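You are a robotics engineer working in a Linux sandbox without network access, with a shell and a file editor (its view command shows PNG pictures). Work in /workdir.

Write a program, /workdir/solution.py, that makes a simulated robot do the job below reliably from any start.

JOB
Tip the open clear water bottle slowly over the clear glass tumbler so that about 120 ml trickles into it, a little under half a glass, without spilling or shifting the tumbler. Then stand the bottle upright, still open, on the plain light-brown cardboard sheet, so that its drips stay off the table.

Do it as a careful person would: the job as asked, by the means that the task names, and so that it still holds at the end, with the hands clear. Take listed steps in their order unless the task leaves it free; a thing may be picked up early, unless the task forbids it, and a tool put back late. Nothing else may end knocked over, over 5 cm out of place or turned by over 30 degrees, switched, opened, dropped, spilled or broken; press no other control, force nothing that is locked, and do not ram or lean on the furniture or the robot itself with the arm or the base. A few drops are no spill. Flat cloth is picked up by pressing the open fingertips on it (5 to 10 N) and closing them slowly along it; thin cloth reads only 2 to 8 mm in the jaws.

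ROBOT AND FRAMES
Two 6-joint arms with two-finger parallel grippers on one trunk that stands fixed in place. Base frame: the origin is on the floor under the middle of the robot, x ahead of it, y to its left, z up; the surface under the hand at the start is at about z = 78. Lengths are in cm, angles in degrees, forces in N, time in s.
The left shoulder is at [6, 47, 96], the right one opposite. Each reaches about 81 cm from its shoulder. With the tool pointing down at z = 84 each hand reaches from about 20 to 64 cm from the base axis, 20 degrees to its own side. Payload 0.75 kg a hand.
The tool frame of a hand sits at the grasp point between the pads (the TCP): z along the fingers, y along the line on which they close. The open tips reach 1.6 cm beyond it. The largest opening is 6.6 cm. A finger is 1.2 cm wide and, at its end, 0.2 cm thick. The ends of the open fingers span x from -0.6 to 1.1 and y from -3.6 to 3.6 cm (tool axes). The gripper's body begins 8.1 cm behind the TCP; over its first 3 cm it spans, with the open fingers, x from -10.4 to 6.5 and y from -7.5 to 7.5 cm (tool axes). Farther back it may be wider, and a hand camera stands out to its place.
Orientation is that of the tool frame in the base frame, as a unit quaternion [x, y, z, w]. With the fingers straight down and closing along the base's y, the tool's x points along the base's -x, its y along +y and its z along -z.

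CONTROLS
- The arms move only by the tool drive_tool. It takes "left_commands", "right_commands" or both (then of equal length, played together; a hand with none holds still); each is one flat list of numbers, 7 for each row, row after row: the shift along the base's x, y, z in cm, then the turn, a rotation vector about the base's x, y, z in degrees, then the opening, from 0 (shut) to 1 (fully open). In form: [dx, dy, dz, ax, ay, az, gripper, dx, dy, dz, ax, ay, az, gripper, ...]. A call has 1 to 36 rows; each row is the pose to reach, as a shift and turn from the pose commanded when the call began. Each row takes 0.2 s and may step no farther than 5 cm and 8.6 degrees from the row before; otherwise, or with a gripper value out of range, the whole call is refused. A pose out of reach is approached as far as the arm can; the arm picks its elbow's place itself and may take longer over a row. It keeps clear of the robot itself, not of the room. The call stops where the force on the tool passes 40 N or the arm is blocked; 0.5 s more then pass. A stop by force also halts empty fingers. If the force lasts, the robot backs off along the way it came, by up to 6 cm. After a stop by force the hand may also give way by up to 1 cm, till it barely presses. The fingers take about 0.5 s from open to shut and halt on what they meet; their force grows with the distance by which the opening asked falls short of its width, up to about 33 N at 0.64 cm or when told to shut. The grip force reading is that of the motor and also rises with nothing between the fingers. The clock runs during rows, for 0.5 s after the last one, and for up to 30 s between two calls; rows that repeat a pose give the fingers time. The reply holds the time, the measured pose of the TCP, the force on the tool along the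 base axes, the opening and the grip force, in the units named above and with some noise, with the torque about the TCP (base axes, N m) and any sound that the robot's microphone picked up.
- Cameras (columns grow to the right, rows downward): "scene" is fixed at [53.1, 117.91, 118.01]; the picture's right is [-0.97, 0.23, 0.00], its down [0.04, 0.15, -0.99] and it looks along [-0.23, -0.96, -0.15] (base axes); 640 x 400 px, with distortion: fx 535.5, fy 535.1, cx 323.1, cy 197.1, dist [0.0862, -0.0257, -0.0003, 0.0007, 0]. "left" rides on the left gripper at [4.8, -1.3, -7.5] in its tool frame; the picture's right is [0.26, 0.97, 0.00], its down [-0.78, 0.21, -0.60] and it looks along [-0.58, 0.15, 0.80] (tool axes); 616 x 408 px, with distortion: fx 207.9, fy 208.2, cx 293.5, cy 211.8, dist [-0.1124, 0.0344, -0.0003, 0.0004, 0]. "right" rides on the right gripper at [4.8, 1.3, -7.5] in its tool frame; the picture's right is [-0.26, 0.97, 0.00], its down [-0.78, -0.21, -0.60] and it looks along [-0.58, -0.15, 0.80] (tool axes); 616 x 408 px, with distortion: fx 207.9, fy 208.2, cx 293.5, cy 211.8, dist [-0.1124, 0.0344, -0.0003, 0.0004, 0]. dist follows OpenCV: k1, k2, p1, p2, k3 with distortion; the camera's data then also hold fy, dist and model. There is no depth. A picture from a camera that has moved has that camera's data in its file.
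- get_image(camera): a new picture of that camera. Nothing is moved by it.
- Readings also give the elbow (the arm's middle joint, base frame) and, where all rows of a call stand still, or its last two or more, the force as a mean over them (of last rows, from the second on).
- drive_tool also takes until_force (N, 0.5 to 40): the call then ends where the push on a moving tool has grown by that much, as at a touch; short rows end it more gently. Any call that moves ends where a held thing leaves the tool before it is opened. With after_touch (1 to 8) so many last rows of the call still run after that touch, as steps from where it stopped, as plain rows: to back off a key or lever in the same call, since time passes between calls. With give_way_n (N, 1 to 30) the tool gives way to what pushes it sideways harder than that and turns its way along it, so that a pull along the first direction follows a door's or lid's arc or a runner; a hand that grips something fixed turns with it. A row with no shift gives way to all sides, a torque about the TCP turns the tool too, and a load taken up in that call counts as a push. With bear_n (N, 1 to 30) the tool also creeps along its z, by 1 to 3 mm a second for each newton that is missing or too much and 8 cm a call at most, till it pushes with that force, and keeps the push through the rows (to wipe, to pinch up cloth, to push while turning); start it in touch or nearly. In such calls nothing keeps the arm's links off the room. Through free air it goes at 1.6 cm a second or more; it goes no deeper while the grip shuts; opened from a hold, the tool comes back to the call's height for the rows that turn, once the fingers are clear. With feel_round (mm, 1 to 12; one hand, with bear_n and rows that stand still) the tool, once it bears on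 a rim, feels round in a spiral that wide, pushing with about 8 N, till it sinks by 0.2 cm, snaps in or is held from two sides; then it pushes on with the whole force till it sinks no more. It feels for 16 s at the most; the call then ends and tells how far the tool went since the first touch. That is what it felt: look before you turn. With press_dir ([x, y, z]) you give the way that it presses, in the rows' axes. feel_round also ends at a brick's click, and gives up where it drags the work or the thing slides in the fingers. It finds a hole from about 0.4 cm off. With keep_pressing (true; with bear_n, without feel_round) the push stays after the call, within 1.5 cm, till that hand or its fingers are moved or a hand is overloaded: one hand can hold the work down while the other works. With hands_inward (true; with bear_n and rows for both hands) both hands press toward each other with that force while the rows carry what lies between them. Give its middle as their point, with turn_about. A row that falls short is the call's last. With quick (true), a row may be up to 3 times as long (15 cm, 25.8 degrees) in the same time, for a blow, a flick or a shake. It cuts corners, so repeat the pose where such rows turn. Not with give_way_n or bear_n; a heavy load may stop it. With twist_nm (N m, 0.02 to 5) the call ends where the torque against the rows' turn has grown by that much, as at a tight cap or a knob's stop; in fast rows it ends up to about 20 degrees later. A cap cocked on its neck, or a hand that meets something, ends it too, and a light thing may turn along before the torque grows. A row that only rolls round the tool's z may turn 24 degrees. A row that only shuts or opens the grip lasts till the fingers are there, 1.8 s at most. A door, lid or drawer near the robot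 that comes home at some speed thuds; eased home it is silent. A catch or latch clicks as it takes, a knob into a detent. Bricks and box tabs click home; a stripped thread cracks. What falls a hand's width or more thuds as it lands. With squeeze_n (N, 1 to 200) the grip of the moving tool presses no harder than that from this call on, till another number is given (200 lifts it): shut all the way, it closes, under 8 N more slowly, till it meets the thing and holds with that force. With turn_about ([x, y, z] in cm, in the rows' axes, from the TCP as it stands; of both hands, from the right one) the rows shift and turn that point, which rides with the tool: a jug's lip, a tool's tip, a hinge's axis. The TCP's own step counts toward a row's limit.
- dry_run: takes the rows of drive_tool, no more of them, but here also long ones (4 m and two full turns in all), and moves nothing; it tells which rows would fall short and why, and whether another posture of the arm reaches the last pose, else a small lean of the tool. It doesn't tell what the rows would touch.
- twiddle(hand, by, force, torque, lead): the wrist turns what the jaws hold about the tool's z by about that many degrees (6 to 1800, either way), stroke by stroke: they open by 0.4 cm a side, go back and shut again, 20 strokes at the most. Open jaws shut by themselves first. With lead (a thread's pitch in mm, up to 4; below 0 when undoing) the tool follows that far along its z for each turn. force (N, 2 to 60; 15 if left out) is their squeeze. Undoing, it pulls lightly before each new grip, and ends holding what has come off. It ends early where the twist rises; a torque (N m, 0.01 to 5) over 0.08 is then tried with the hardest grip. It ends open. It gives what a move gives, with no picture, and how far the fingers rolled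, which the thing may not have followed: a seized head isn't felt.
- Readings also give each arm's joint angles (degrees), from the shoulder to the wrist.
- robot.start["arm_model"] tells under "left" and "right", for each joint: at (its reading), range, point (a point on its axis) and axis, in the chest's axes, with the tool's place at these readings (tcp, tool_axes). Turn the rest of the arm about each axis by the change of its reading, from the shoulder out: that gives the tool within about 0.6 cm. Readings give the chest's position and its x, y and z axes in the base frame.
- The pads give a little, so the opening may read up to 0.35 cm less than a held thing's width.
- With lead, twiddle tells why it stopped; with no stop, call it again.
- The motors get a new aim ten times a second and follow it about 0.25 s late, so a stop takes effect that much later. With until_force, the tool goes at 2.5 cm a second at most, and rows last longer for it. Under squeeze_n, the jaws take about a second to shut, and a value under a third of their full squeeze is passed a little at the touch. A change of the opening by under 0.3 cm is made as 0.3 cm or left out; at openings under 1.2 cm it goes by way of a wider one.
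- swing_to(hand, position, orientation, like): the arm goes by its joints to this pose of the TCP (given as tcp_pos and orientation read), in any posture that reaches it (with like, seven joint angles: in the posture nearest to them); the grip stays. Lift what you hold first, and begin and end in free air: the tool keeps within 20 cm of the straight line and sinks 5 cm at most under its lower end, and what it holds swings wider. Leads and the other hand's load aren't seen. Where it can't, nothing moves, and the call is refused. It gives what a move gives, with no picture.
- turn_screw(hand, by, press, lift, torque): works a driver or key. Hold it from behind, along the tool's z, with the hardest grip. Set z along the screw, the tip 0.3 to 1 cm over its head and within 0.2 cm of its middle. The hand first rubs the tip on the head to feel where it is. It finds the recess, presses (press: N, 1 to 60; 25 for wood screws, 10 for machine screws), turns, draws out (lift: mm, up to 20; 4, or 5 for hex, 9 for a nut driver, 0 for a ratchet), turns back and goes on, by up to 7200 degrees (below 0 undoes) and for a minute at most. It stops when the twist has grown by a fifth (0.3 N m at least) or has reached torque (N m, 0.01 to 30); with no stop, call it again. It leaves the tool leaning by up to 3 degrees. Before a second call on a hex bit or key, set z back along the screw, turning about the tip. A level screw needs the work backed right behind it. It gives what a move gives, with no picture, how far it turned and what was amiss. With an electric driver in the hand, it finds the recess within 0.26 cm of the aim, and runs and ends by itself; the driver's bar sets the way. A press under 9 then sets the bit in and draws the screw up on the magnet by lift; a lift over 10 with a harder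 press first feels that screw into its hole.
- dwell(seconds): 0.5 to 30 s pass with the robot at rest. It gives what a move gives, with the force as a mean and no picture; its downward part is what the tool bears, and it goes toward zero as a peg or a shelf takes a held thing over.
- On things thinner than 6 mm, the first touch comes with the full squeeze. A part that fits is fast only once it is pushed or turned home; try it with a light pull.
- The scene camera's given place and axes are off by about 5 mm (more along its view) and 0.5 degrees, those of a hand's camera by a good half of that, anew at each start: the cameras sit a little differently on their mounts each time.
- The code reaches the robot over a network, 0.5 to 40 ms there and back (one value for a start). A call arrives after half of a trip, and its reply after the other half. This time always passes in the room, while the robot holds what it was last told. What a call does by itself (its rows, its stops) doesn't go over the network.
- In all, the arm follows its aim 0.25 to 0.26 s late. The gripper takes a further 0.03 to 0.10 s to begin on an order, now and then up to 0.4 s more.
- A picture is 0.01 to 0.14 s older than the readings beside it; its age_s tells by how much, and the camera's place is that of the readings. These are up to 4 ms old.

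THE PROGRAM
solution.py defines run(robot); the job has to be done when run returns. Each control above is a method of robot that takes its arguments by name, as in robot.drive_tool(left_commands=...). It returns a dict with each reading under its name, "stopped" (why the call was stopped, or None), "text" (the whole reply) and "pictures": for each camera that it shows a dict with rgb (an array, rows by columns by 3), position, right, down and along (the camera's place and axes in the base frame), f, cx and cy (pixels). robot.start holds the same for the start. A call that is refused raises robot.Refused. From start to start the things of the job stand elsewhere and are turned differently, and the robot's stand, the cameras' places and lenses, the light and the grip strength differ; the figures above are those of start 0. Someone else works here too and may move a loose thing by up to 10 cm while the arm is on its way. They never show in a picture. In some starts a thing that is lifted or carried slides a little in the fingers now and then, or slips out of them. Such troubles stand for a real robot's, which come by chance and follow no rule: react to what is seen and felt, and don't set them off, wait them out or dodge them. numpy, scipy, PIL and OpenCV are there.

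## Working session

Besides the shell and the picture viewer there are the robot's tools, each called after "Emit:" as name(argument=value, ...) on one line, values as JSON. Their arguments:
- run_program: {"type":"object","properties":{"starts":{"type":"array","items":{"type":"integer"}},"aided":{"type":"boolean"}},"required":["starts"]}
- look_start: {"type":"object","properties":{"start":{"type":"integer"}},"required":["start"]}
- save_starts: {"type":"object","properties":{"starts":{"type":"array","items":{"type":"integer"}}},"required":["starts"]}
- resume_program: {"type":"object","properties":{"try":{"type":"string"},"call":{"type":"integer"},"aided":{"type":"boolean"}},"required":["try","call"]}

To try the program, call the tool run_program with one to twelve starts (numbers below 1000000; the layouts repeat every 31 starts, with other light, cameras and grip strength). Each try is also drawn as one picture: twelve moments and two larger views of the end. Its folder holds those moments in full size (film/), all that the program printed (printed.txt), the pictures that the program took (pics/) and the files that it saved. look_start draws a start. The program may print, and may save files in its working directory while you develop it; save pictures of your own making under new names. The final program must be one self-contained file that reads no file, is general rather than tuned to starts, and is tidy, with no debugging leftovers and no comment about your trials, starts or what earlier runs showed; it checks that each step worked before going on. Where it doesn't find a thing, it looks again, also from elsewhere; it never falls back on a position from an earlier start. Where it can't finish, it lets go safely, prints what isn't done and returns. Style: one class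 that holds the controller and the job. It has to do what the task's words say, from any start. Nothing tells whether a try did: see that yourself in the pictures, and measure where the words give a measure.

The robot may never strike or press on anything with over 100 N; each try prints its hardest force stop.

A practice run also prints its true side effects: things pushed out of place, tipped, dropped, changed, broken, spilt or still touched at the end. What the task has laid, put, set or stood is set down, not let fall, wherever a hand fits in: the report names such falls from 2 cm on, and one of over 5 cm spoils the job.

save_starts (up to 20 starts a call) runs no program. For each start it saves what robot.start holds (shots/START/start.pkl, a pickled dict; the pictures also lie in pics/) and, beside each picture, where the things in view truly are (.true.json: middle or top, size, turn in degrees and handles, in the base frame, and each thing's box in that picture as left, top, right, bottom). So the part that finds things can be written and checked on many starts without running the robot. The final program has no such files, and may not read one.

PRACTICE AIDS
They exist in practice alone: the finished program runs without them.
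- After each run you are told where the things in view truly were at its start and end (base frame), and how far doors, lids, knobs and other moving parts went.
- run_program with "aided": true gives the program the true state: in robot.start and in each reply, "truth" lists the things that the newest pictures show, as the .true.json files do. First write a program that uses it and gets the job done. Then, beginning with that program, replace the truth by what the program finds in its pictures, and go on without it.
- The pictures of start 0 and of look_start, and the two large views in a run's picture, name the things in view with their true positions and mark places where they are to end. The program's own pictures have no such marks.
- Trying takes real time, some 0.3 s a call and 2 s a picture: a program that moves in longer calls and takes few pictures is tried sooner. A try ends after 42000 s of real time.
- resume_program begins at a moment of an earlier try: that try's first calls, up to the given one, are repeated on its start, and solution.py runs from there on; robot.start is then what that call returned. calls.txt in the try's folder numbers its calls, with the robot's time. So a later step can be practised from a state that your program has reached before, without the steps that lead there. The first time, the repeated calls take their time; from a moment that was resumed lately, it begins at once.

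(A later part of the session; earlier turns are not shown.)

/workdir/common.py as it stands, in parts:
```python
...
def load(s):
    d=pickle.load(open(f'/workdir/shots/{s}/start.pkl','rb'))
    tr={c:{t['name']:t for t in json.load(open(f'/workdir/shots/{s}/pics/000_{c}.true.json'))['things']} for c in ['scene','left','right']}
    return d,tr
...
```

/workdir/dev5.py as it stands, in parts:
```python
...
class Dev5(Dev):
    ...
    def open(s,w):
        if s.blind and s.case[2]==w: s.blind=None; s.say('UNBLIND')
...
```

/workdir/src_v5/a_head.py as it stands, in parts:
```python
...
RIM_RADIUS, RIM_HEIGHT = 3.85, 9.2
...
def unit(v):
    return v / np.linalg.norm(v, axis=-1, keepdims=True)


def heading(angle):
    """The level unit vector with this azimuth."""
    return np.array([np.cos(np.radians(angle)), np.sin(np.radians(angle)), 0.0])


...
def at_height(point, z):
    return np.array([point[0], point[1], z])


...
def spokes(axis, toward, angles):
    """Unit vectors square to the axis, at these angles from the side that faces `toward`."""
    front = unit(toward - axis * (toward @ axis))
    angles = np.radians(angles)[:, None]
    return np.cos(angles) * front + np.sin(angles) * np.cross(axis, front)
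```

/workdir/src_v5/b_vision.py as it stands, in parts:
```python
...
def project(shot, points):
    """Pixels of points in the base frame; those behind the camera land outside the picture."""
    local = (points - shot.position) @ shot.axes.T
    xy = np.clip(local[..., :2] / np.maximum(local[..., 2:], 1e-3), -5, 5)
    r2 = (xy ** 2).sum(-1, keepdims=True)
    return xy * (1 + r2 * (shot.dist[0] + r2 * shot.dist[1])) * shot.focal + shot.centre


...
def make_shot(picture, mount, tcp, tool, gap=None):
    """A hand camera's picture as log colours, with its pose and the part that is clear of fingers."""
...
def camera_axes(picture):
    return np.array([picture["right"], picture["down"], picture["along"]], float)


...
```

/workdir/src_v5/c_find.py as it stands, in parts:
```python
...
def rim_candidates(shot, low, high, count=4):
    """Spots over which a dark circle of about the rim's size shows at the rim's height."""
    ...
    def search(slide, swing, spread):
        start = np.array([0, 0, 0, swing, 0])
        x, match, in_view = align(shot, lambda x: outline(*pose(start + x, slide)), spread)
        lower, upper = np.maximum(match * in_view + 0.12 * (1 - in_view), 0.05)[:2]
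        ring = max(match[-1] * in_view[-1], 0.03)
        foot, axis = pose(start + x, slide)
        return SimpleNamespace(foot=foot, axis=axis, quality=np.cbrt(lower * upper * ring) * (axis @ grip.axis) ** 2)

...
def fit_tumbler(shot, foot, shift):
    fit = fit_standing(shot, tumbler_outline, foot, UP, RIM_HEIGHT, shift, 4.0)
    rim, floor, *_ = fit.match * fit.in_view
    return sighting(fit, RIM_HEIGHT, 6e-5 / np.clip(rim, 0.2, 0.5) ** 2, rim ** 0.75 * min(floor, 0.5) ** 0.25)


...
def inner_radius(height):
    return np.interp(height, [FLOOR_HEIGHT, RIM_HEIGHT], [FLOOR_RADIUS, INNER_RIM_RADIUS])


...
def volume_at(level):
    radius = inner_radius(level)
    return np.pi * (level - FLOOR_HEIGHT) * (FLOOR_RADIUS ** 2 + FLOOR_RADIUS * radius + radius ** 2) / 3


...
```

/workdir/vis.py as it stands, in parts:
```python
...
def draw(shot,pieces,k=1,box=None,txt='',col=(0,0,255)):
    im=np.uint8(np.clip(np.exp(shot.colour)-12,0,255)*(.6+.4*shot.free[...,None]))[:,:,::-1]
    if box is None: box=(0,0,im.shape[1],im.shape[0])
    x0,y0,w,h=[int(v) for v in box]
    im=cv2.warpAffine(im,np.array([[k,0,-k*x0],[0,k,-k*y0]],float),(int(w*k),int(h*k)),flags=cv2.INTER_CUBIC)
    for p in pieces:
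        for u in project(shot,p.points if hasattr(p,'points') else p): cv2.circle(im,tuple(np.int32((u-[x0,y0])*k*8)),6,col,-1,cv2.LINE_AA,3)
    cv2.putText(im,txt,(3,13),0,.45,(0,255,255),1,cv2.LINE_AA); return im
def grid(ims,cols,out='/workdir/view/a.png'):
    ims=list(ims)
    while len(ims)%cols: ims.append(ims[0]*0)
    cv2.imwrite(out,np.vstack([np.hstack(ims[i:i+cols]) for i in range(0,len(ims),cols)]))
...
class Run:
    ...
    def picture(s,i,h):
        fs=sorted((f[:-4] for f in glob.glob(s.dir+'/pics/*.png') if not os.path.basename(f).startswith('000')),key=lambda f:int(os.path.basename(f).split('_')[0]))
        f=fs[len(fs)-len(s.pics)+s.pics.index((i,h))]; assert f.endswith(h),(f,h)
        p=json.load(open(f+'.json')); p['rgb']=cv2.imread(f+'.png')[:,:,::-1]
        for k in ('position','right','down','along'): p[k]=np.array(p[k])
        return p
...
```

Emit:
run_program(starts=[200,201,202,203,204,205,206,207,208,209,210,211])

```text
start 200: the program ran to its end; ended at 163 s after 224 calls; force stops 0; side effects: none; picture: runs/030_start200/film.png
truly, at the start (base frame, cm): water bottle middle [50.1, 2.1, 88.6], turned -22.0 degrees; tumbler middle [33.4, 11.2, 82.6], turned 110.0 degrees; packing board middle [34.4, -13.7, 78.1], turned 2.0 degrees
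truly, at the end (base frame, cm): water bottle middle [34.6, -14.0, 88.9], turned 4.0 degrees; tumbler middle [33.4, 11.2, 82.6], turned 110.0 degrees; packing board middle [34.4, -13.7, 78.1], turned 2.0 degrees; kitchen scale tare button middle [54.4, -27.5, 79.9], slid to -0.0 (shut 0.0, open 0.2); index card middle [55.5, -40.0, 78.0], turned -85.0 degrees
truly, parts that move: kitchen scale tare button slides from 0 (shut) to 2 (open) mm: -0 at the start, -0 to -0 on the way, -0 at the end; poetry book cover turns from 0 (shut) to 180 (open) degrees: -0 at the start, -0 to -0 on the way, -0 at the end; middle table drawer slides from 0 (shut) to 330 (open) mm: 0 at the start, 0 to 0 on the way, 0 at the end; spray bottle trigger turns from 0 (shut) to 20 (open) degrees: -0 at the start, -0 to -0 on the way, -0 at the end; desk fan speed dial turns from 0 (shut) to 120 (open) degrees: 0 at the start, 0 to 0 on the way, 0 at the end; left table drawer slides from 0 (shut) to 330 (open) mm: 0 at the start, 0 to 0 on the way, 0 at the end
Poured about 122 ml; the bottle stands on the sheet.

start 201: the program ran to its end; ended at 148 s after 203 calls; force stops 0; side effects: none; picture: runs/030_start201/film.png
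truly, at the start (base frame, cm): water bottle middle [42.5, -2.9, 88.6], turned 111.0 degrees; tumbler middle [36.8, 14.8, 82.6], turned -174.0 degrees; packing board middle [34.3, -23.6, 78.1], turned 67.0 degrees; kitchen scale tare button middle [54.4, -27.5, 79.9], slid to -0.0 (shut 0.0, open 0.2)
truly, at the end (base frame, cm): water bottle middle [35.2, -21.3, 88.9], turned 104.0 degrees; tumbler middle [36.8, 14.8, 82.6], turned -174.0 degrees; packing board middle [34.3, -23.6, 78.1], turned 67.0 degrees; kitchen scale tare button middle [54.4, -27.5, 79.9], slid to -0.0 (shut 0.0, open 0.2); index card middle [55.5, -40.0, 78.0], turned -85.0 degrees
truly, parts that move: kitchen scale tare button slides from 0 (shut) to 2 (open) mm: -0 at the start, -0 to -0 on the way, -0 at the end; middle table drawer slides from 0 (shut) to 330 (open) mm: 0 at the start, 0 to 0 on the way, 0 at the end; spray bottle trigger turns from 0 (shut) to 20 (open) degrees: -0 at the start, -0 to -0 on the way, -0 at the end; poetry book cover turns from 0 (shut) to 180 (open) degrees: -0 at the start, -0 to -0 on the way, -0 at the end; left table drawer slides from 0 (shut) to 330 (open) mm: 0 at the start, 0 to 0 on the way, 0 at the end; right table drawer slides from 0 (shut) to 330 (open) mm: 0 at the start, 0 to 0 on the way, 0 at the end; history book cover turns from 0 (shut) to 180 (open) degrees: -0 at the start, -0 to -0 on the way, -0 at the end
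Poured about 122 ml; the bottle stands on the sheet.

start 202: the program ran to its end; ended at 218 s after 273 calls; force stops 0; side effects: none; picture: runs/030_start202/film.png
truly, at the start (base frame, cm): water bottle middle [55.4, 5.7, 88.6], turned 5.0 degrees; tumbler middle [53.8, 17.7, 82.6], turned -78.0 degrees; packing board middle [39.1, -25.3, 78.1], turned 107.0 degrees; kitchen scale tare button middle [54.4, -27.5, 79.9], slid to -0.0 (shut 0.0, open 0.2)
truly, at the end (base frame, cm): water bottle middle [37.7, -21.1, 88.9], turned -50.0 degrees; tumbler middle [53.8, 17.7, 82.6], turned -78.0 degrees; packing board middle [39.1, -25.3, 78.1], turned 107.0 degrees; kitchen scale tare button middle [54.4, -27.5, 79.9], slid to -0.0 (shut 0.0, open 0.2); kitchen scale middle [63.0, -22.0, 78.9], turned -90.0 degrees
truly, parts that move: kitchen scale tare button slides from 0 (shut) to 2 (open) mm: -0 at the start, -0 to -0 on the way, -0 at the end; poetry book cover turns from 0 (shut) to 180 (open) degrees: -0 at the start, -0 to -0 on the way, -0 at the end; middle table drawer slides from 0 (shut) to 330 (open) mm: 0 at the start, 0 to 0 on the way, 0 at the end; spray bottle trigger turns from 0 (shut) to 20 (open) degrees: -0 at the start, -0 to -0 on the way, -0 at the end; desk fan vanes turns from 0 (shut) to 180 (open) degrees: -0 at the start, -0 to -0 on the way, -0 at the end; desk fan speed dial turns from 0 (shut) to 120 (open) degrees: 0 at the start, 0 to 0 on the way, 0 at the end
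Poured about 116 ml; the bottle stands on the sheet.

start 203: the program ran to its end; ended at 194 s after 268 calls; force stops 0; side effects: none; picture: runs/030_start203/film.png
truly, at the start (base frame, cm): water bottle middle [27.8, 1.7, 88.6], turned 157.0 degrees; tumbler middle [48.5, 15.0, 82.6], turned 18.0 degrees; packing board middle [32.4, -23.7, 78.1], turned -178.0 degrees; kitchen scale tare button middle [49.4, -27.5, 79.9], slid to -0.0 (shut 0.0, open 0.2); kitchen scale middle [58.0, -22.0, 78.9], turned -90.0 degrees; index card middle [50.5, -40.0, 78.0], turned -85.0 degrees; lid middle [58.0, 0.0, 78.6], turned -90.0 degrees; middle table drawer middle [39.8, -7.5, 65.7], slid to 0.0 (shut 0.0, open 33.0)
truly, at the end (base frame, cm): water bottle middle [30.5, -22.0, 88.9], turned -176.0 degrees; tumbler middle [48.5, 15.0, 82.6], turned 18.0 degrees; packing board middle [32.4, -23.7, 78.1], turned -177.0 degrees; kitchen scale tare button middle [49.4, -27.5, 79.9], slid to -0.0 (shut 0.0, open 0.2); index card middle [50.5, -40.0, 78.0], turned -85.0 degrees; kitchen scale middle [58.0, -22.0, 78.9], turned -90.0 degrees
truly, parts that move: kitchen scale tare button slides from 0 (shut) to 2 (open) mm: -0 at the start, -0 to -0 on the way, -0 at the end; middle table drawer slides from 0 (shut) to 330 (open) mm: 0 at the start, 0 to 0 on the way, 0 at the end; poetry book cover turns from 0 (shut) to 180 (open) degrees: -0 at the start, -0 to -0 on the way, -0 at the end; left table drawer slides from 0 (shut) to 330 (open) mm: 0 at the start, 0 to 0 on the way, 0 at the end; spray bottle trigger turns from 0 (shut) to 20 (open) degrees: -0 at the start, -0 to -0 on the way, -0 at the end; desk fan speed dial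 turns from 0 (shut) to 120 (open) degrees: 0 at the start, 0 to 0 on the way, 0 at the end; desk fan vanes turns from 0 (shut) to 180 (open) degrees: -0 at the start, -0 to -0 on the way, -0 at the end
Poured about 120 ml; the bottle stands on the sheet.

start 204: the program ran to its end; ended at 201 s after 272 calls; force stops 0; side effects: none; picture: runs/030_start204/film.png
truly, at the start (base frame, cm): water bottle middle [48.0, -5.3, 88.6], turned -98.0 degrees; tumbler middle [51.8, 10.9, 82.6], turned -13.0 degrees; packing board middle [36.6, -24.4, 78.1], turned -77.0 degrees; kitchen scale tare button middle [54.4, -32.5, 79.9], slid to -0.0 (shut 0.0, open 0.2)
truly, at the end (base frame, cm): water bottle middle [35.4, -20.6, 88.9], turned -132.0 degrees; tumbler middle [51.8, 10.9, 82.6], turned -13.0 degrees; packing board middle [36.6, -24.4, 78.1], turned -77.0 degrees; kitchen scale tare button middle [54.4, -32.5, 79.9], slid to -0.0 (shut 0.0, open 0.2)
truly, parts that move: kitchen scale tare button slides from 0 (shut) to 2 (open) mm: -0 at the start, -0 to -0 on the way, -0 at the end; middle table drawer slides from 0 (shut) to 330 (open) mm: 0 at the start, 0 to 0 on the way, 0 at the end; poetry book cover turns from 0 (shut) to 180 (open) degrees: -0 at the start, -0 to -0 on the way, -0 at the end; spray bottle trigger turns from 0 (shut) to 20 (open) degrees: -0 at the start, -0 to -0 on the way, -0 at the end; left table drawer slides from 0 (shut) to 330 (open) mm: 0 at the start, 0 to 0 on the way, 0 at the end; desk fan vanes turns from 0 (shut) to 180 (open) degrees: -0 at the start, -0 to -0 on the way, -0 at the end; desk fan speed dial turns from 0 (shut) to 120 (open) degrees: 0 at the start, 0 to 0 on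 the way, 0 at the end
Poured about 118 ml; the bottle stands on the sheet.

start 205: the program ran to its end; ended at 186 s after 254 calls; force stops 0; side effects: none; picture: runs/030_start205/film.png
truly, at the start (base frame, cm): water bottle middle [45.2, 7.8, 88.6], turned 146.0 degrees; tumbler middle [37.7, 22.6, 82.6], turned 111.0 degrees; packing board middle [32.4, -10.6, 78.1], turned -166.0 degrees; kitchen scale tare button middle [49.4, -22.5, 79.9], slid to -0.0 (shut 0.0, open 0.2); kitchen scale middle [58.0, -17.0, 78.9], turned -90.0 degrees; lid middle [58.0, 5.0, 78.6], turned -90.0 degrees; middle table drawer middle [39.8, -2.5, 65.7], slid to 0.0 (shut 0.0, open 33.0)
truly, at the end (base frame, cm): water bottle middle [31.9, -10.4, 88.9], turned 91.0 degrees; tumbler middle [37.7, 22.6, 82.6], turned 111.0 degrees; packing board middle [32.4, -10.6, 78.1], turned -166.0 degrees; index card middle [50.5, -35.0, 78.0], turned -85.0 degrees
truly, parts that move: kitchen scale tare button slides from 0 (shut) to 2 (open) mm: -0 at the start, -0 to -0 on the way, -0 at the end; middle table drawer slides from 0 (shut) to 330 (open) mm: 0 at the start, 0 to 0 on the way, 0 at the end; poetry book cover turns from 0 (shut) to 180 (open) degrees: -0 at the start, -0 to -0 on the way, -0 at the end; spray bottle trigger turns from 0 (shut) to 20 (open) degrees: -0 at the start, -0 to -0 on the way, -0 at the end; desk fan speed dial turns from 0 (shut) to 120 (open) degrees: 0 at the start, 0 to 0 on the way, 0 at the end; desk fan vanes turns from 0 (shut) to 180 (open) degrees: -0 at the start, -0 to -0 on the way, -0 at the end
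Poured about 116 ml; the bottle stands on the sheet.

start 206: the program ran to its end; ended at 157 s after 217 calls; force stops 0; side effects: none; picture: runs/030_start206/film.png
truly, at the start (base frame, cm): water bottle middle [42.0, 2.3, 88.6], turned 162.0 degrees; tumbler middle [30.0, 6.3, 82.6], turned 66.0 degrees; packing board middle [32.5, -29.8, 78.1], turned 121.0 degrees; kitchen scale tare button middle [49.4, -27.5, 79.9], slid to -0.0 (shut 0.0, open 0.2); index card middle [50.5, -40.0, 78.0], turned -85.0 degrees; kitchen scale middle [58.0, -22.0, 78.9], turned -90.0 degrees; index card middle [60.5, -39.5, 78.0], turned -93.0 degrees
truly, at the end (base frame, cm): water bottle middle [33.1, -29.5, 88.9], turned 140.0 degrees; tumbler middle [30.0, 6.3, 82.6], turned 66.0 degrees; packing board middle [32.5, -29.8, 78.1], turned 121.0 degrees; kitchen scale tare button middle [49.4, -27.5, 79.9], slid to -0.0 (shut 0.0, open 0.2); index card middle [50.5, -40.0, 78.0], turned -85.0 degrees
truly, parts that move: kitchen scale tare button slides from 0 (shut) to 2 (open) mm: -0 at the start, -0 to -0 on the way, -0 at the end; spray bottle trigger turns from 0 (shut) to 20 (open) degrees: -0 at the start, -0 to -0 on the way, -0 at the end; poetry book cover turns from 0 (shut) to 180 (open) degrees: -0 at the start, -0 to -0 on the way, -0 at the end; middle table drawer slides from 0 (shut) to 330 (open) mm: 0 at the start, 0 to 0 on the way, 0 at the end; history book cover turns from 0 (shut) to 180 (open) degrees: -0 at the start, -0 to -0 on the way, -0 at the end; right table drawer slides from 0 (shut) to 330 (open) mm: 0 at the start, 0 to 0 on the way, 0 at the end
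Poured about 120 ml; the bottle stands on the sheet.

start 207: the program ran to its end; ended at 178 s after 254 calls; force stops 0; side effects: none; picture: runs/030_start207/film.png
truly, at the start (base frame, cm): water bottle middle [35.4, 8.4, 88.6], turned 67.0 degrees; tumbler middle [49.8, 12.2, 82.6], turned -23.0 degrees; packing board middle [41.9, -24.2, 78.1], turned -51.0 degrees
truly, at the end (base frame, cm): water bottle middle [38.4, -20.8, 88.9], turned 74.0 degrees; tumbler middle [49.8, 12.2, 82.6], turned -23.0 degrees; packing board middle [41.9, -24.2, 78.1], turned -51.0 degrees; kitchen scale tare button middle [59.4, -27.5, 79.9], slid to -0.0 (shut 0.0, open 0.2)
truly, parts that move: poetry book cover turns from 0 (shut) to 180 (open) degrees: -0 at the start, -0 to -0 on the way, -0 at the end; left table drawer slides from 0 (shut) to 330 (open) mm: 0 at the start, 0 to 0 on the way, 0 at the end; middle table drawer slides from 0 (shut) to 330 (open) mm: 0 at the start, 0 to 0 on the way, 0 at the end; kitchen scale tare button slides from 0 (shut) to 2 (open) mm: -0 at the start, -0 to -0 on the way, -0 at the end; desk fan speed dial turns from 0 (shut) to 120 (open) degrees: 0 at the start, 0 to 0 on the way, 0 at the end
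Poured about 116 ml; the bottle stands on the sheet.

start 208: the program ran to its end; ended at 171 s after 239 calls; force stops 0; side effects: none; picture: runs/030_start208/film.png
truly, at the start (base frame, cm): water bottle middle [49.9, 4.0, 88.6], turned 108.0 degrees; tumbler middle [33.0, 7.7, 82.6], turned -149.0 degrees; packing board middle [34.0, -21.0, 78.1], turned 170.0 degrees
truly, at the end (base frame, cm): water bottle middle [31.8, -20.5, 88.9], turned 115.0 degrees; tumbler middle [33.0, 7.7, 82.6], turned -149.0 degrees; packing board middle [34.0, -21.0, 78.1], turned 170.0 degrees; kitchen scale tare button middle [54.4, -27.5, 79.9], slid to -0.0 (shut 0.0, open 0.2)
truly, parts that move: kitchen scale tare button slides from 0 (shut) to 2 (open) mm: -0 at the start, -0 to -0 on the way, -0 at the end; poetry book cover turns from 0 (shut) to 180 (open) degrees: -0 at the start, -0 to -0 on the way, -0 at the end; middle table drawer slides from 0 (shut) to 330 (open) mm: 0 at the start, 0 to 0 on the way, 0 at the end; left table drawer slides from 0 (shut) to 330 (open) mm: 0 at the start, 0 to 0 on the way, 0 at the end; spray bottle trigger turns from 0 (shut) to 20 (open) degrees: -0 at the start, -0 to -0 on the way, -0 at the end; desk fan speed dial turns from 0 (shut) to 120 (open) degrees: 0 at the start, 0 to 0 on the way, 0 at the end
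Poured about 124 ml; the bottle stands on the sheet.

start 209: the program ran to its end; ended at 208 s after 277 calls; force stops 0; side effects: none; picture: runs/030_start209/film.png
truly, at the start (base frame, cm): water bottle middle [61.0, -4.0, 88.6], turned 164.0 degrees; tumbler middle [41.2, 22.0, 82.6], turned 23.0 degrees; packing board middle [41.5, -13.0, 78.1], turned -105.0 degrees
truly, at the end (base frame, cm): water bottle middle [41.2, -12.8, 88.9], turned 137.0 degrees; tumbler middle [41.2, 22.0, 82.6], turned 23.0 degrees; packing board middle [41.5, -13.0, 78.1], turned -105.0 degrees
truly, parts that move: kitchen scale tare button slides from 0 (shut) to 2 (open) mm: -0 at the start, -0 to -0 on the way, -0 at the end; middle table drawer slides from 0 (shut) to 330 (open) mm: 0 at the start, 0 to 0 on the way, 0 at the end; poetry book cover turns from 0 (shut) to 180 (open) degrees: -0 at the start, -0 to -0 on the way, -0 at the end; spray bottle trigger turns from 0 (shut) to 20 (open) degrees: -0 at the start, -0 to -0 on the way, -0 at the end; desk fan speed dial turns from 0 (shut) to 120 (open) degrees: 0 at the start, 0 to 0 on the way, 0 at the end; left table drawer slides from 0 (shut) to 330 (open) mm: 0 at the start, 0 to 0 on the way, 0 at the end
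Poured about 116 ml; the bottle stands on the sheet.

start 210: the program ran to its end; ended at 161 s after 226 calls; force stops 0; side effects: none; picture: runs/030_start210/film.png
truly, at the start (base frame, cm): water bottle middle [33.4, 12.6, 88.6], turned 37.0 degrees; tumbler middle [50.1, 9.9, 82.6], turned -29.0 degrees; packing board middle [36.6, -14.2, 78.1], turned -142.0 degrees; kitchen scale tare button middle [54.4, -22.5, 79.9], slid to -0.0 (shut 0.0, open 0.2); lid middle [63.0, 5.0, 78.6], turned -90.0 degrees
truly, at the end (base frame, cm): water bottle middle [37.0, -13.9, 88.9], turned 47.0 degrees; tumbler middle [50.1, 9.9, 82.6], turned -29.0 degrees; packing board middle [36.6, -14.2, 78.1], turned -142.0 degrees; kitchen scale tare button middle [54.4, -22.5, 79.9], slid to -0.0 (shut 0.0, open 0.2); index card middle [55.5, -35.0, 78.0], turned -85.0 degrees; kitchen scale middle [63.0, -17.0, 78.9], turned -90.0 degrees
truly, parts that move: kitchen scale tare button slides from 0 (shut) to 2 (open) mm: -0 at the start, -0 to -0 on the way, -0 at the end; middle table drawer slides from 0 (shut) to 330 (open) mm: 0 at the start, 0 to 0 on the way, 0 at the end; poetry book cover turns from 0 (shut) to 180 (open) degrees: -0 at the start, -0 to -0 on the way, -0 at the end; left table drawer slides from 0 (shut) to 330 (open) mm: 0 at the start, 0 to 0 on the way, 0 at the end; spray bottle trigger turns from 0 (shut) to 20 (open) degrees: -0 at the start, -0 to -0 on the way, -0 at the end; desk fan speed dial turns from 0 (shut) to 120 (open) degrees: 0 at the start, 0 to 0 on the way, 0 at the end; ink pad lid turns from 0 (shut) to 180 (open) degrees: 180 at the start, 180 to 180 on the way, 180 at the end; right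 table drawer slides from 0 (shut) to 330 (open) mm: 0 at the start, 0 to 0 on the way, 0 at the end
Poured about 120 ml; the bottle stands on the sheet.

start 211: the program ran to its end; ended at 174 s after 236 calls; force stops 0; side effects: none; picture: runs/030_start211/film.png
truly, at the start (base frame, cm): water bottle middle [49.1, 0.4, 88.6], turned -50.0 degrees; tumbler middle [27.8, 14.5, 82.6], turned -54.0 degrees; packing board middle [34.0, -11.0, 78.1], turned -92.0 degrees; kitchen scale tare button middle [49.4, -27.5, 79.9], slid to -0.0 (shut 0.0, open 0.2); lid middle [58.0, 0.0, 78.6], turned -90.0 degrees; middle table drawer middle [39.8, -7.5, 65.7], slid to 0.0 (shut 0.0, open 33.0); kitchen scale middle [58.0, -22.0, 78.9], turned -90.0 degrees
truly, at the end (base frame, cm): water bottle middle [33.3, -11.3, 88.9], turned -23.0 degrees; tumbler middle [27.8, 14.5, 82.6], turned -54.0 degrees; packing board middle [34.0, -11.0, 78.1], turned -92.0 degrees; kitchen scale tare button middle [49.4, -27.5, 79.9], slid to -0.0 (shut 0.0, open 0.2); index card middle [50.5, -40.0, 78.0], turned -85.0 degrees
truly, parts that move: kitchen scale tare button slides from 0 (shut) to 2 (open) mm: -0 at the start, -0 to -0 on the way, -0 at the end; middle table drawer slides from 0 (shut) to 330 (open) mm: 0 at the start, 0 to 0 on the way, 0 at the end; spray bottle trigger turns from 0 (shut) to 20 (open) degrees: -0 at the start, -0 to -0 on the way, -0 at the end; poetry book cover turns from 0 (shut) to 180 (open) degrees: -0 at the start, -0 to -0 on the way, -0 at the end; left table drawer slides from 0 (shut) to 330 (open) mm: 0 at the start, 0 to 0 on the way, 0 at the end; desk fan speed dial turns from 0 (shut) to 120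 (open) degrees: 0 at the start, 0 to 0 on the way, 0 at the end
Poured about 118 ml; the bottle stands on the sheet.
```

```bash
cd /workdir && ls runs/030_start200 runs/030_start200/film && ls runs/030_start200/pics | tail -6; python3 -c "
import cv2,glob
for f in sorted(glob.glob('runs/030_start200/film/*'))[-4:]:
    im=cv2.imread(f); print(f, None if im is None else im.shape)"
```

```text
runs/030_start200:
calls.txt
film
film.png
pics
printed.txt
solution.py

runs/030_start200/film:
00_0s.png
01_13s.png
02_33s.png
03_44s.png
04_55s.png
05_71s.png
06_82s.png
07_98s.png
08_110s.png
09_124s.png
10_148s.png
11_163s.png
228_right.json
228_right.png
245_left.json
245_left.png
246_left.json
246_left.png
runs/030_start200/film/08_110s.png (400, 640, 3)
runs/030_start200/film/09_124s.png (400, 640, 3)
runs/030_start200/film/10_148s.png (400, 640, 3)
runs/030_start200/film/11_163s.png (400, 640, 3)
```

View /workdir/runs/030_start204/film.png

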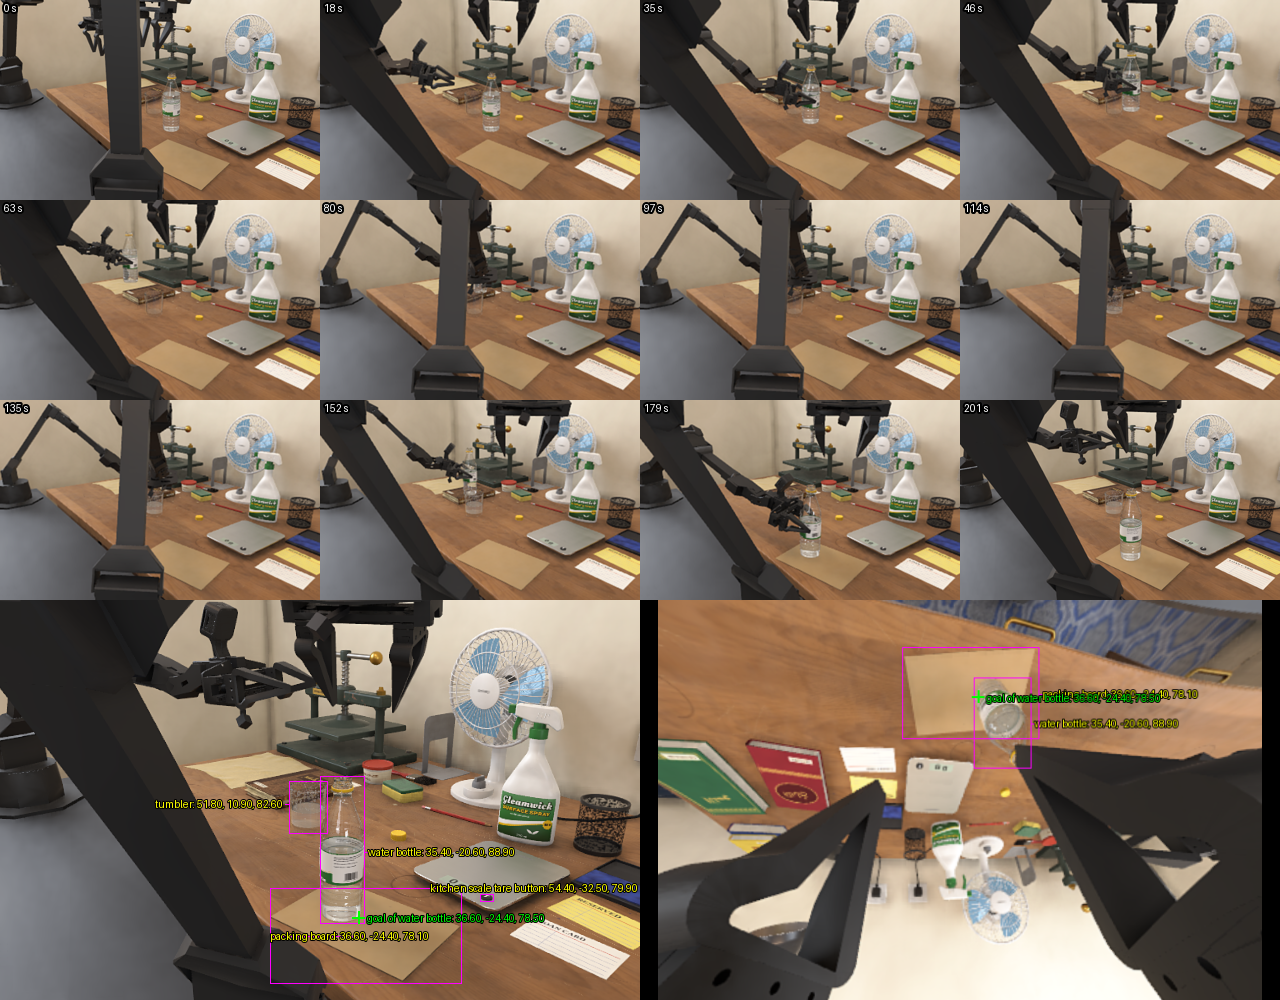

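```bash
cd /workdir && cmp solution.py runs/030_start200/solution.py && echo same; grep -n -B1 -A2 dwell runs/030_start200/calls.txt | cut -c1-150; ls runs/030_start200/pics | wc -l; ls runs/030_start200/pics | tail -60 | tr '\n' ' '; ls runs/030_start200/pics | head -8; cat runs/030_start200/pics/$(ls runs/030_start200/pics | grep json | tail -1) | head -c 700; grep -c get_image runs/030_start200/calls.txt
python3 - <<'E'
import numpy as np
T={200:((34.6,-14.0),(34.4,-13.7),2),201:((35.2,-21.3),(34.3,-23.6),67),202:((37.7,-21.1),(39.1,-25.3),107),203:((30.5,-22.0),(32.4,-23.7),-177),204:((35.4,-20.6),(36.6,-24.4),-77),205:((31.9,-10.4),(32.4,-10.6),-166),206:((33.1,-29.5),(32.5,-29.8),121),207:((38.4,-20.8),(41.9,-24.2),-51),208:((31.8,-20.5),(34,-21),170),209:((41.2,-12.8),(41.5,-13),-105),210:((37,-13.9),(36.6,-14.2),-142),211:((33.3,-11.3),(34,-11),-92)}
print()
for k,(b,s,y) in T.items():
    a=np.radians(y); d=np.subtract(b,s); o=np.abs([d@[np.cos(a),np.sin(a)],d@[-np.sin(a),np.cos(a)]])
    print(k,'margin',round((np.array([11.5,7.9])-3.2-o).min(),1),end='; ')
E
```

```text
same
173-173 109.9 s drive_tool
174:174 112.4 s dwell
175-175 112.5 s get_image
176-176 113.6 s drive_tool
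200
159_left.json 159_left.png 161_left.json 161_left.png 163_left.json 163_left.png 166_left.json 166_left.png 168_left.json 168_left.png 170_left.json 170_left.png 172_left.json 172_left.png 174_left.json 174_left.png 176_left.json 176_left.png 178_left.json 178_left.png 181_left.json 181_left.png 183_left.json 183_left.png 185_left.json 185_left.png 187_left.json 187_left.png 189_left.json 189_left.png 194_left.json 194_left.png 202_right.json 202_right.png 207_left.json 207_left.png 210_right.json 210_right.png 211_left.json 211_left.png 215_right.json 215_right.png 216_left.json 216_left.png 218_right.json 218_right.png 219_left.json 219_left.png 222_right.json 222_right.png 223_left.json 223_left.png 224_left.json 224_left.png 228_right.json 228_right.png 245_left.json 245_left.png 246_left.json 246_left.png 000_left.json
000_left.png
000_right.json
000_right.png
000_scene.json
000_scene.png
003_left.json
003_left.png
{"position": [23.83, 7.14, 117.05], "right": [0.8206, 0.524, -0.2282], "down": [0.3862, -0.214, 0.8972], "along": [0.4213, -0.8244, -0.3779], "f": 207.9, "cx": 293.5, "cy": 211.8, "fy": 208.2, "dist": [-0.1124, 0.0344, -0.0003, 0.0004, 0], "model": "radial", "age_s": 0.036}97

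200 margin 4.4; 201 margin 4.6; 202 margin 3.9; 203 margin 2.9; 204 margin 4.3; 205 margin 4.4; 206 margin 4.0; 207 margin 3.5; 208 margin 4.6; 209 margin 4.4; 210 margin 4.7; 211 margin 4.0; 
```

```bash
cd /workdir && cat > t73.py <<'E'
# the watcher's picture after the last pour, with volume marks on the near wall
from vis import *
import sys,re
ims=[]
for d in sorted(glob.glob('/workdir/runs/'+sys.argv[1]+'_start*')):
    calls=[l.split()[-1] for l in open(d+'/calls.txt') if l.strip()]
    k=max(i for i,c in enumerate(calls) if c=='dwell'); later=sum(c=='get_image' for c in calls[k:])
    fs=sorted((f[:-4] for f in glob.glob(d+'/pics/*.png')),key=lambda f:int(os.path.basename(f).split('_')[0]))
    f=fs[-later]; p=json.load(open(f+'.json')); p['rgb']=cv2.imread(f+'.png')[:,:,::-1]
    m=SimpleNamespace(position=np.zeros(3),axes=camera_axes(p))
    sh=make_shot(p,m,np.array(p['position']),np.eye(3)); sh.level=4.4
    g=sh.position+20*unit(at_height(sh.axes[2],0))
    spots=rim_candidates(sh,g[:2]-14,g[:2]+14,8)
    fit=max((fit_tumbler(sh,s,1.5) for s in spots),key=lambda t:t.match@[2,1,1,1,1])
    marks=[]
    for v in (100,120,140):
        hs=np.linspace(2,7,200); h=np.interp(v,volume_at(hs),hs)
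        marks.append(fit.foot+h*fit.axis+inner_radius(h)*spokes(fit.axis,sh.position-fit.foot,np.array([-42,-40,-38,-2,0,2,38,40,42.])))
    marks.append(fit.foot+RIM_HEIGHT*fit.axis+RIM_RADIUS*spokes(fit.axis,heading(0),np.arange(0,360,20.)))
    c=project(sh,fit.foot+5.0*fit.axis)
    im=draw(sh,marks,2.4,(c[0]-62,c[1]-62,124,124)); im=np.ascontiguousarray(im[::-1,::-1])
    cv2.putText(im,d.split('start')[1]+' '+re.search(r'about (\d+)',open(d+'/printed.txt').read()).group(1),(3,14),0,.5,(0,255,255),1,cv2.LINE_AA); ims.append(im)
grid(ims,4)
E
python3 t73.py 030
```

```text
(no output)
```

View /workdir/view/a.png

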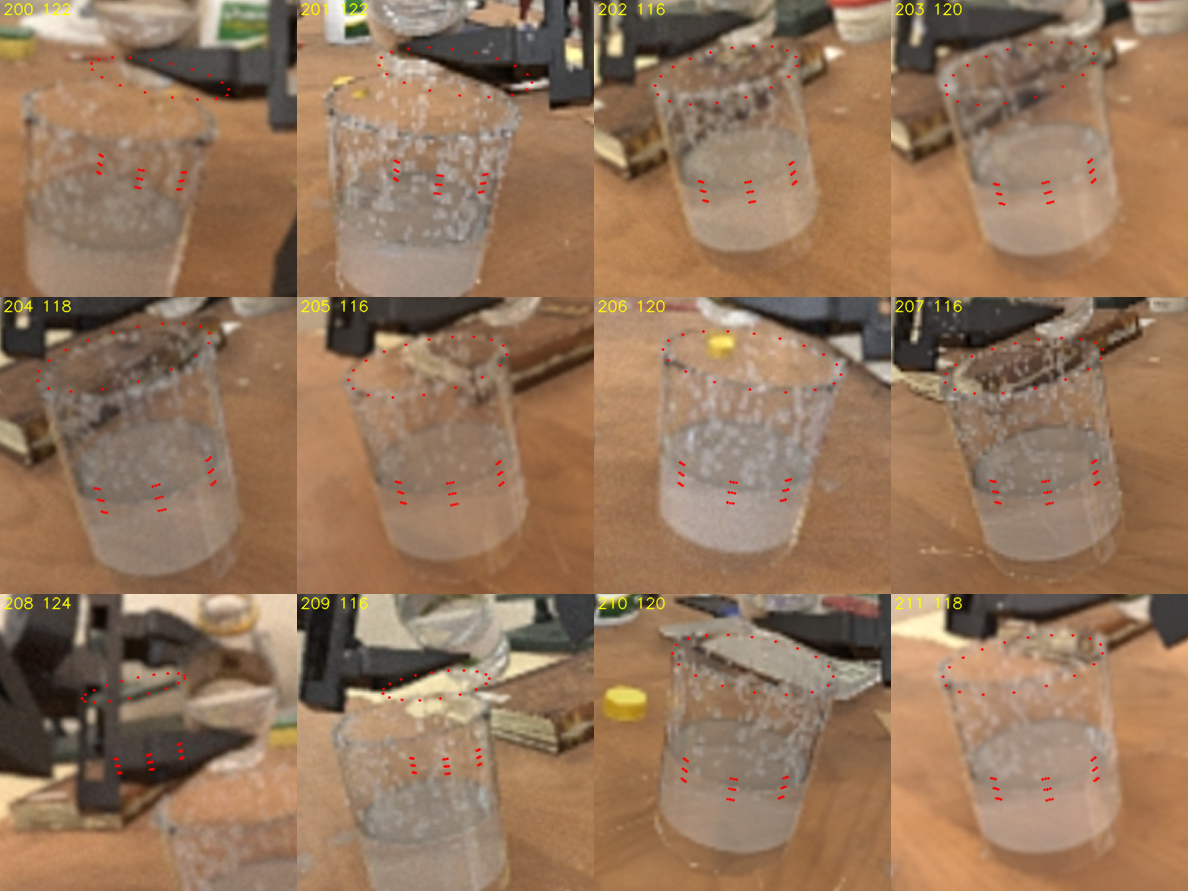

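```bash
cd /workdir && python3 - <<'E'
s=open('t73.py').read()
s=s.replace("    calls=[","    TRUE={200:(33.4,11.2),201:(36.8,14.8),208:(33.0,7.7),209:(41.2,22.0)}; n=int(d.split('start')[1])\n    if n not in TRUE: continue\n    calls=[",1)
s=s.replace("    spots=rim_candidates(sh,g[:2]-14,g[:2]+14,8)\n","    spots=[at_height(TRUE[n],78)+[a,b,c] for a in(-1.5,1.5) for b in(-1.5,1.5) for c in(-2,0,2)]\n")
open('t74.py','w').write(s)
E
python3 t74.py 030 && python3 - <<'E'
import cv2,glob,numpy as np
a=cv2.imread('/workdir/view/a.png')
ims=[]
for d in sorted(glob.glob('/workdir/runs/030_start*')):
    im=cv2.resize(cv2.imread(sorted(glob.glob(d+'/film/*.png'))[-1]),(426,266),interpolation=cv2.INTER_AREA); cv2.putText(im,d[-3:],(3,14),0,.5,(0,255,255),1,cv2.LINE_AA); ims.append(im)
cv2.imwrite('/workdir/view/b.png',np.vstack([np.hstack(ims[i:i+3]) for i in range(0,12,3)]))
E
```

```text
(no output)
```

View /workdir/view/a.png

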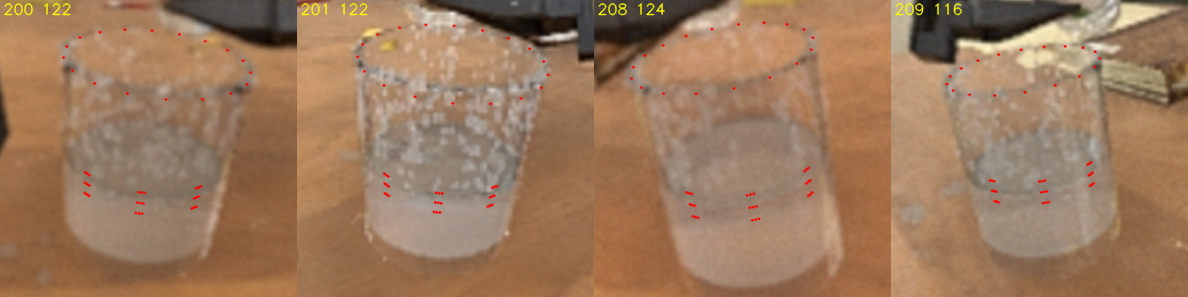

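View /workdir/view/b.png

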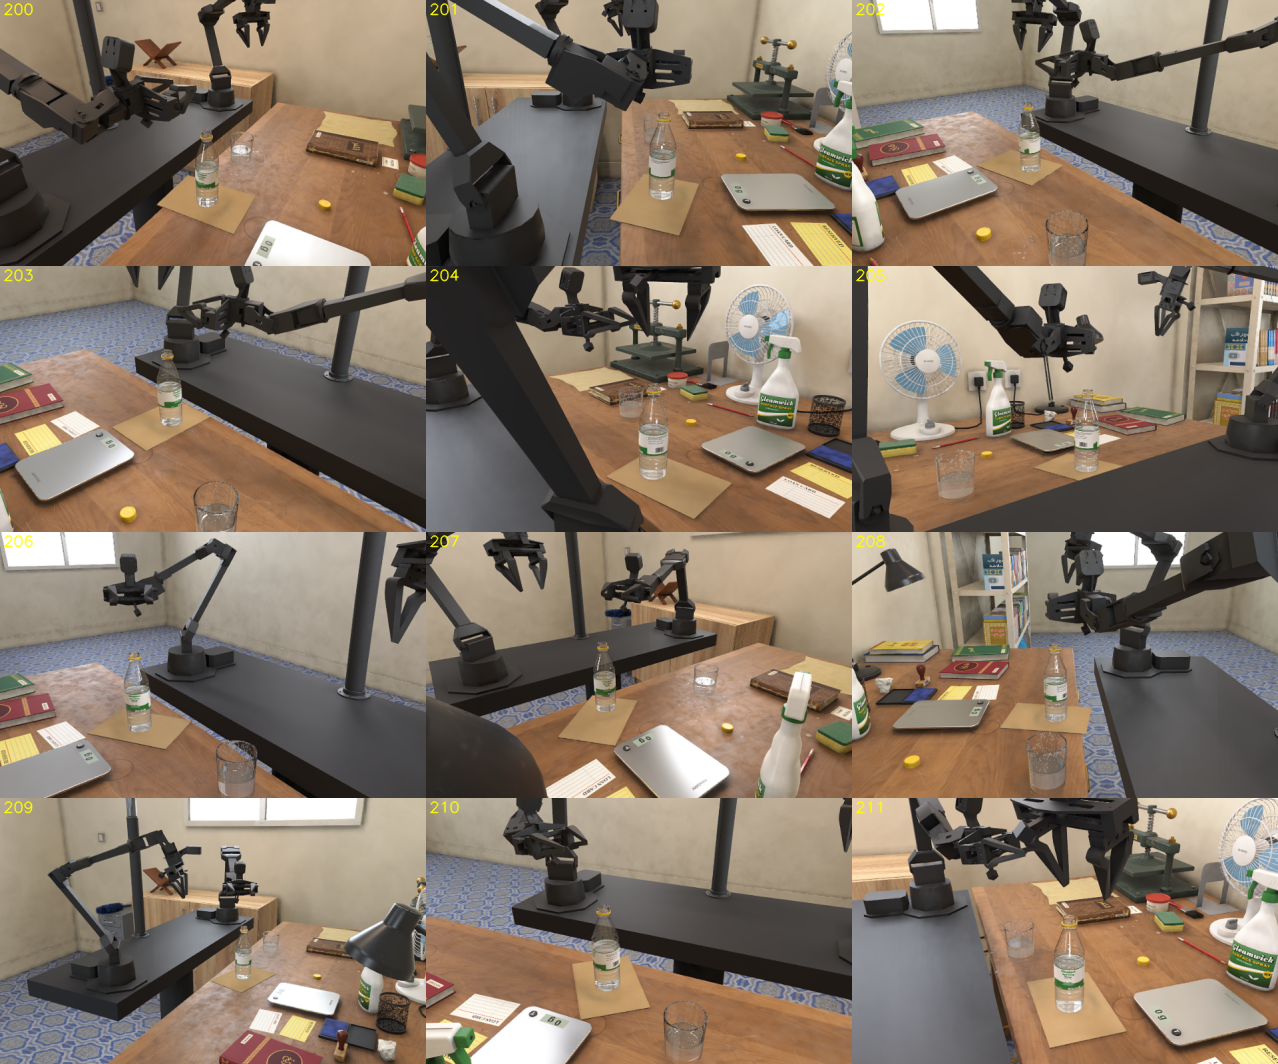

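```bash
cd /workdir
cmp solution.py runs/030_start200/solution.py && echo unchanged
```

```text
unchanged
```

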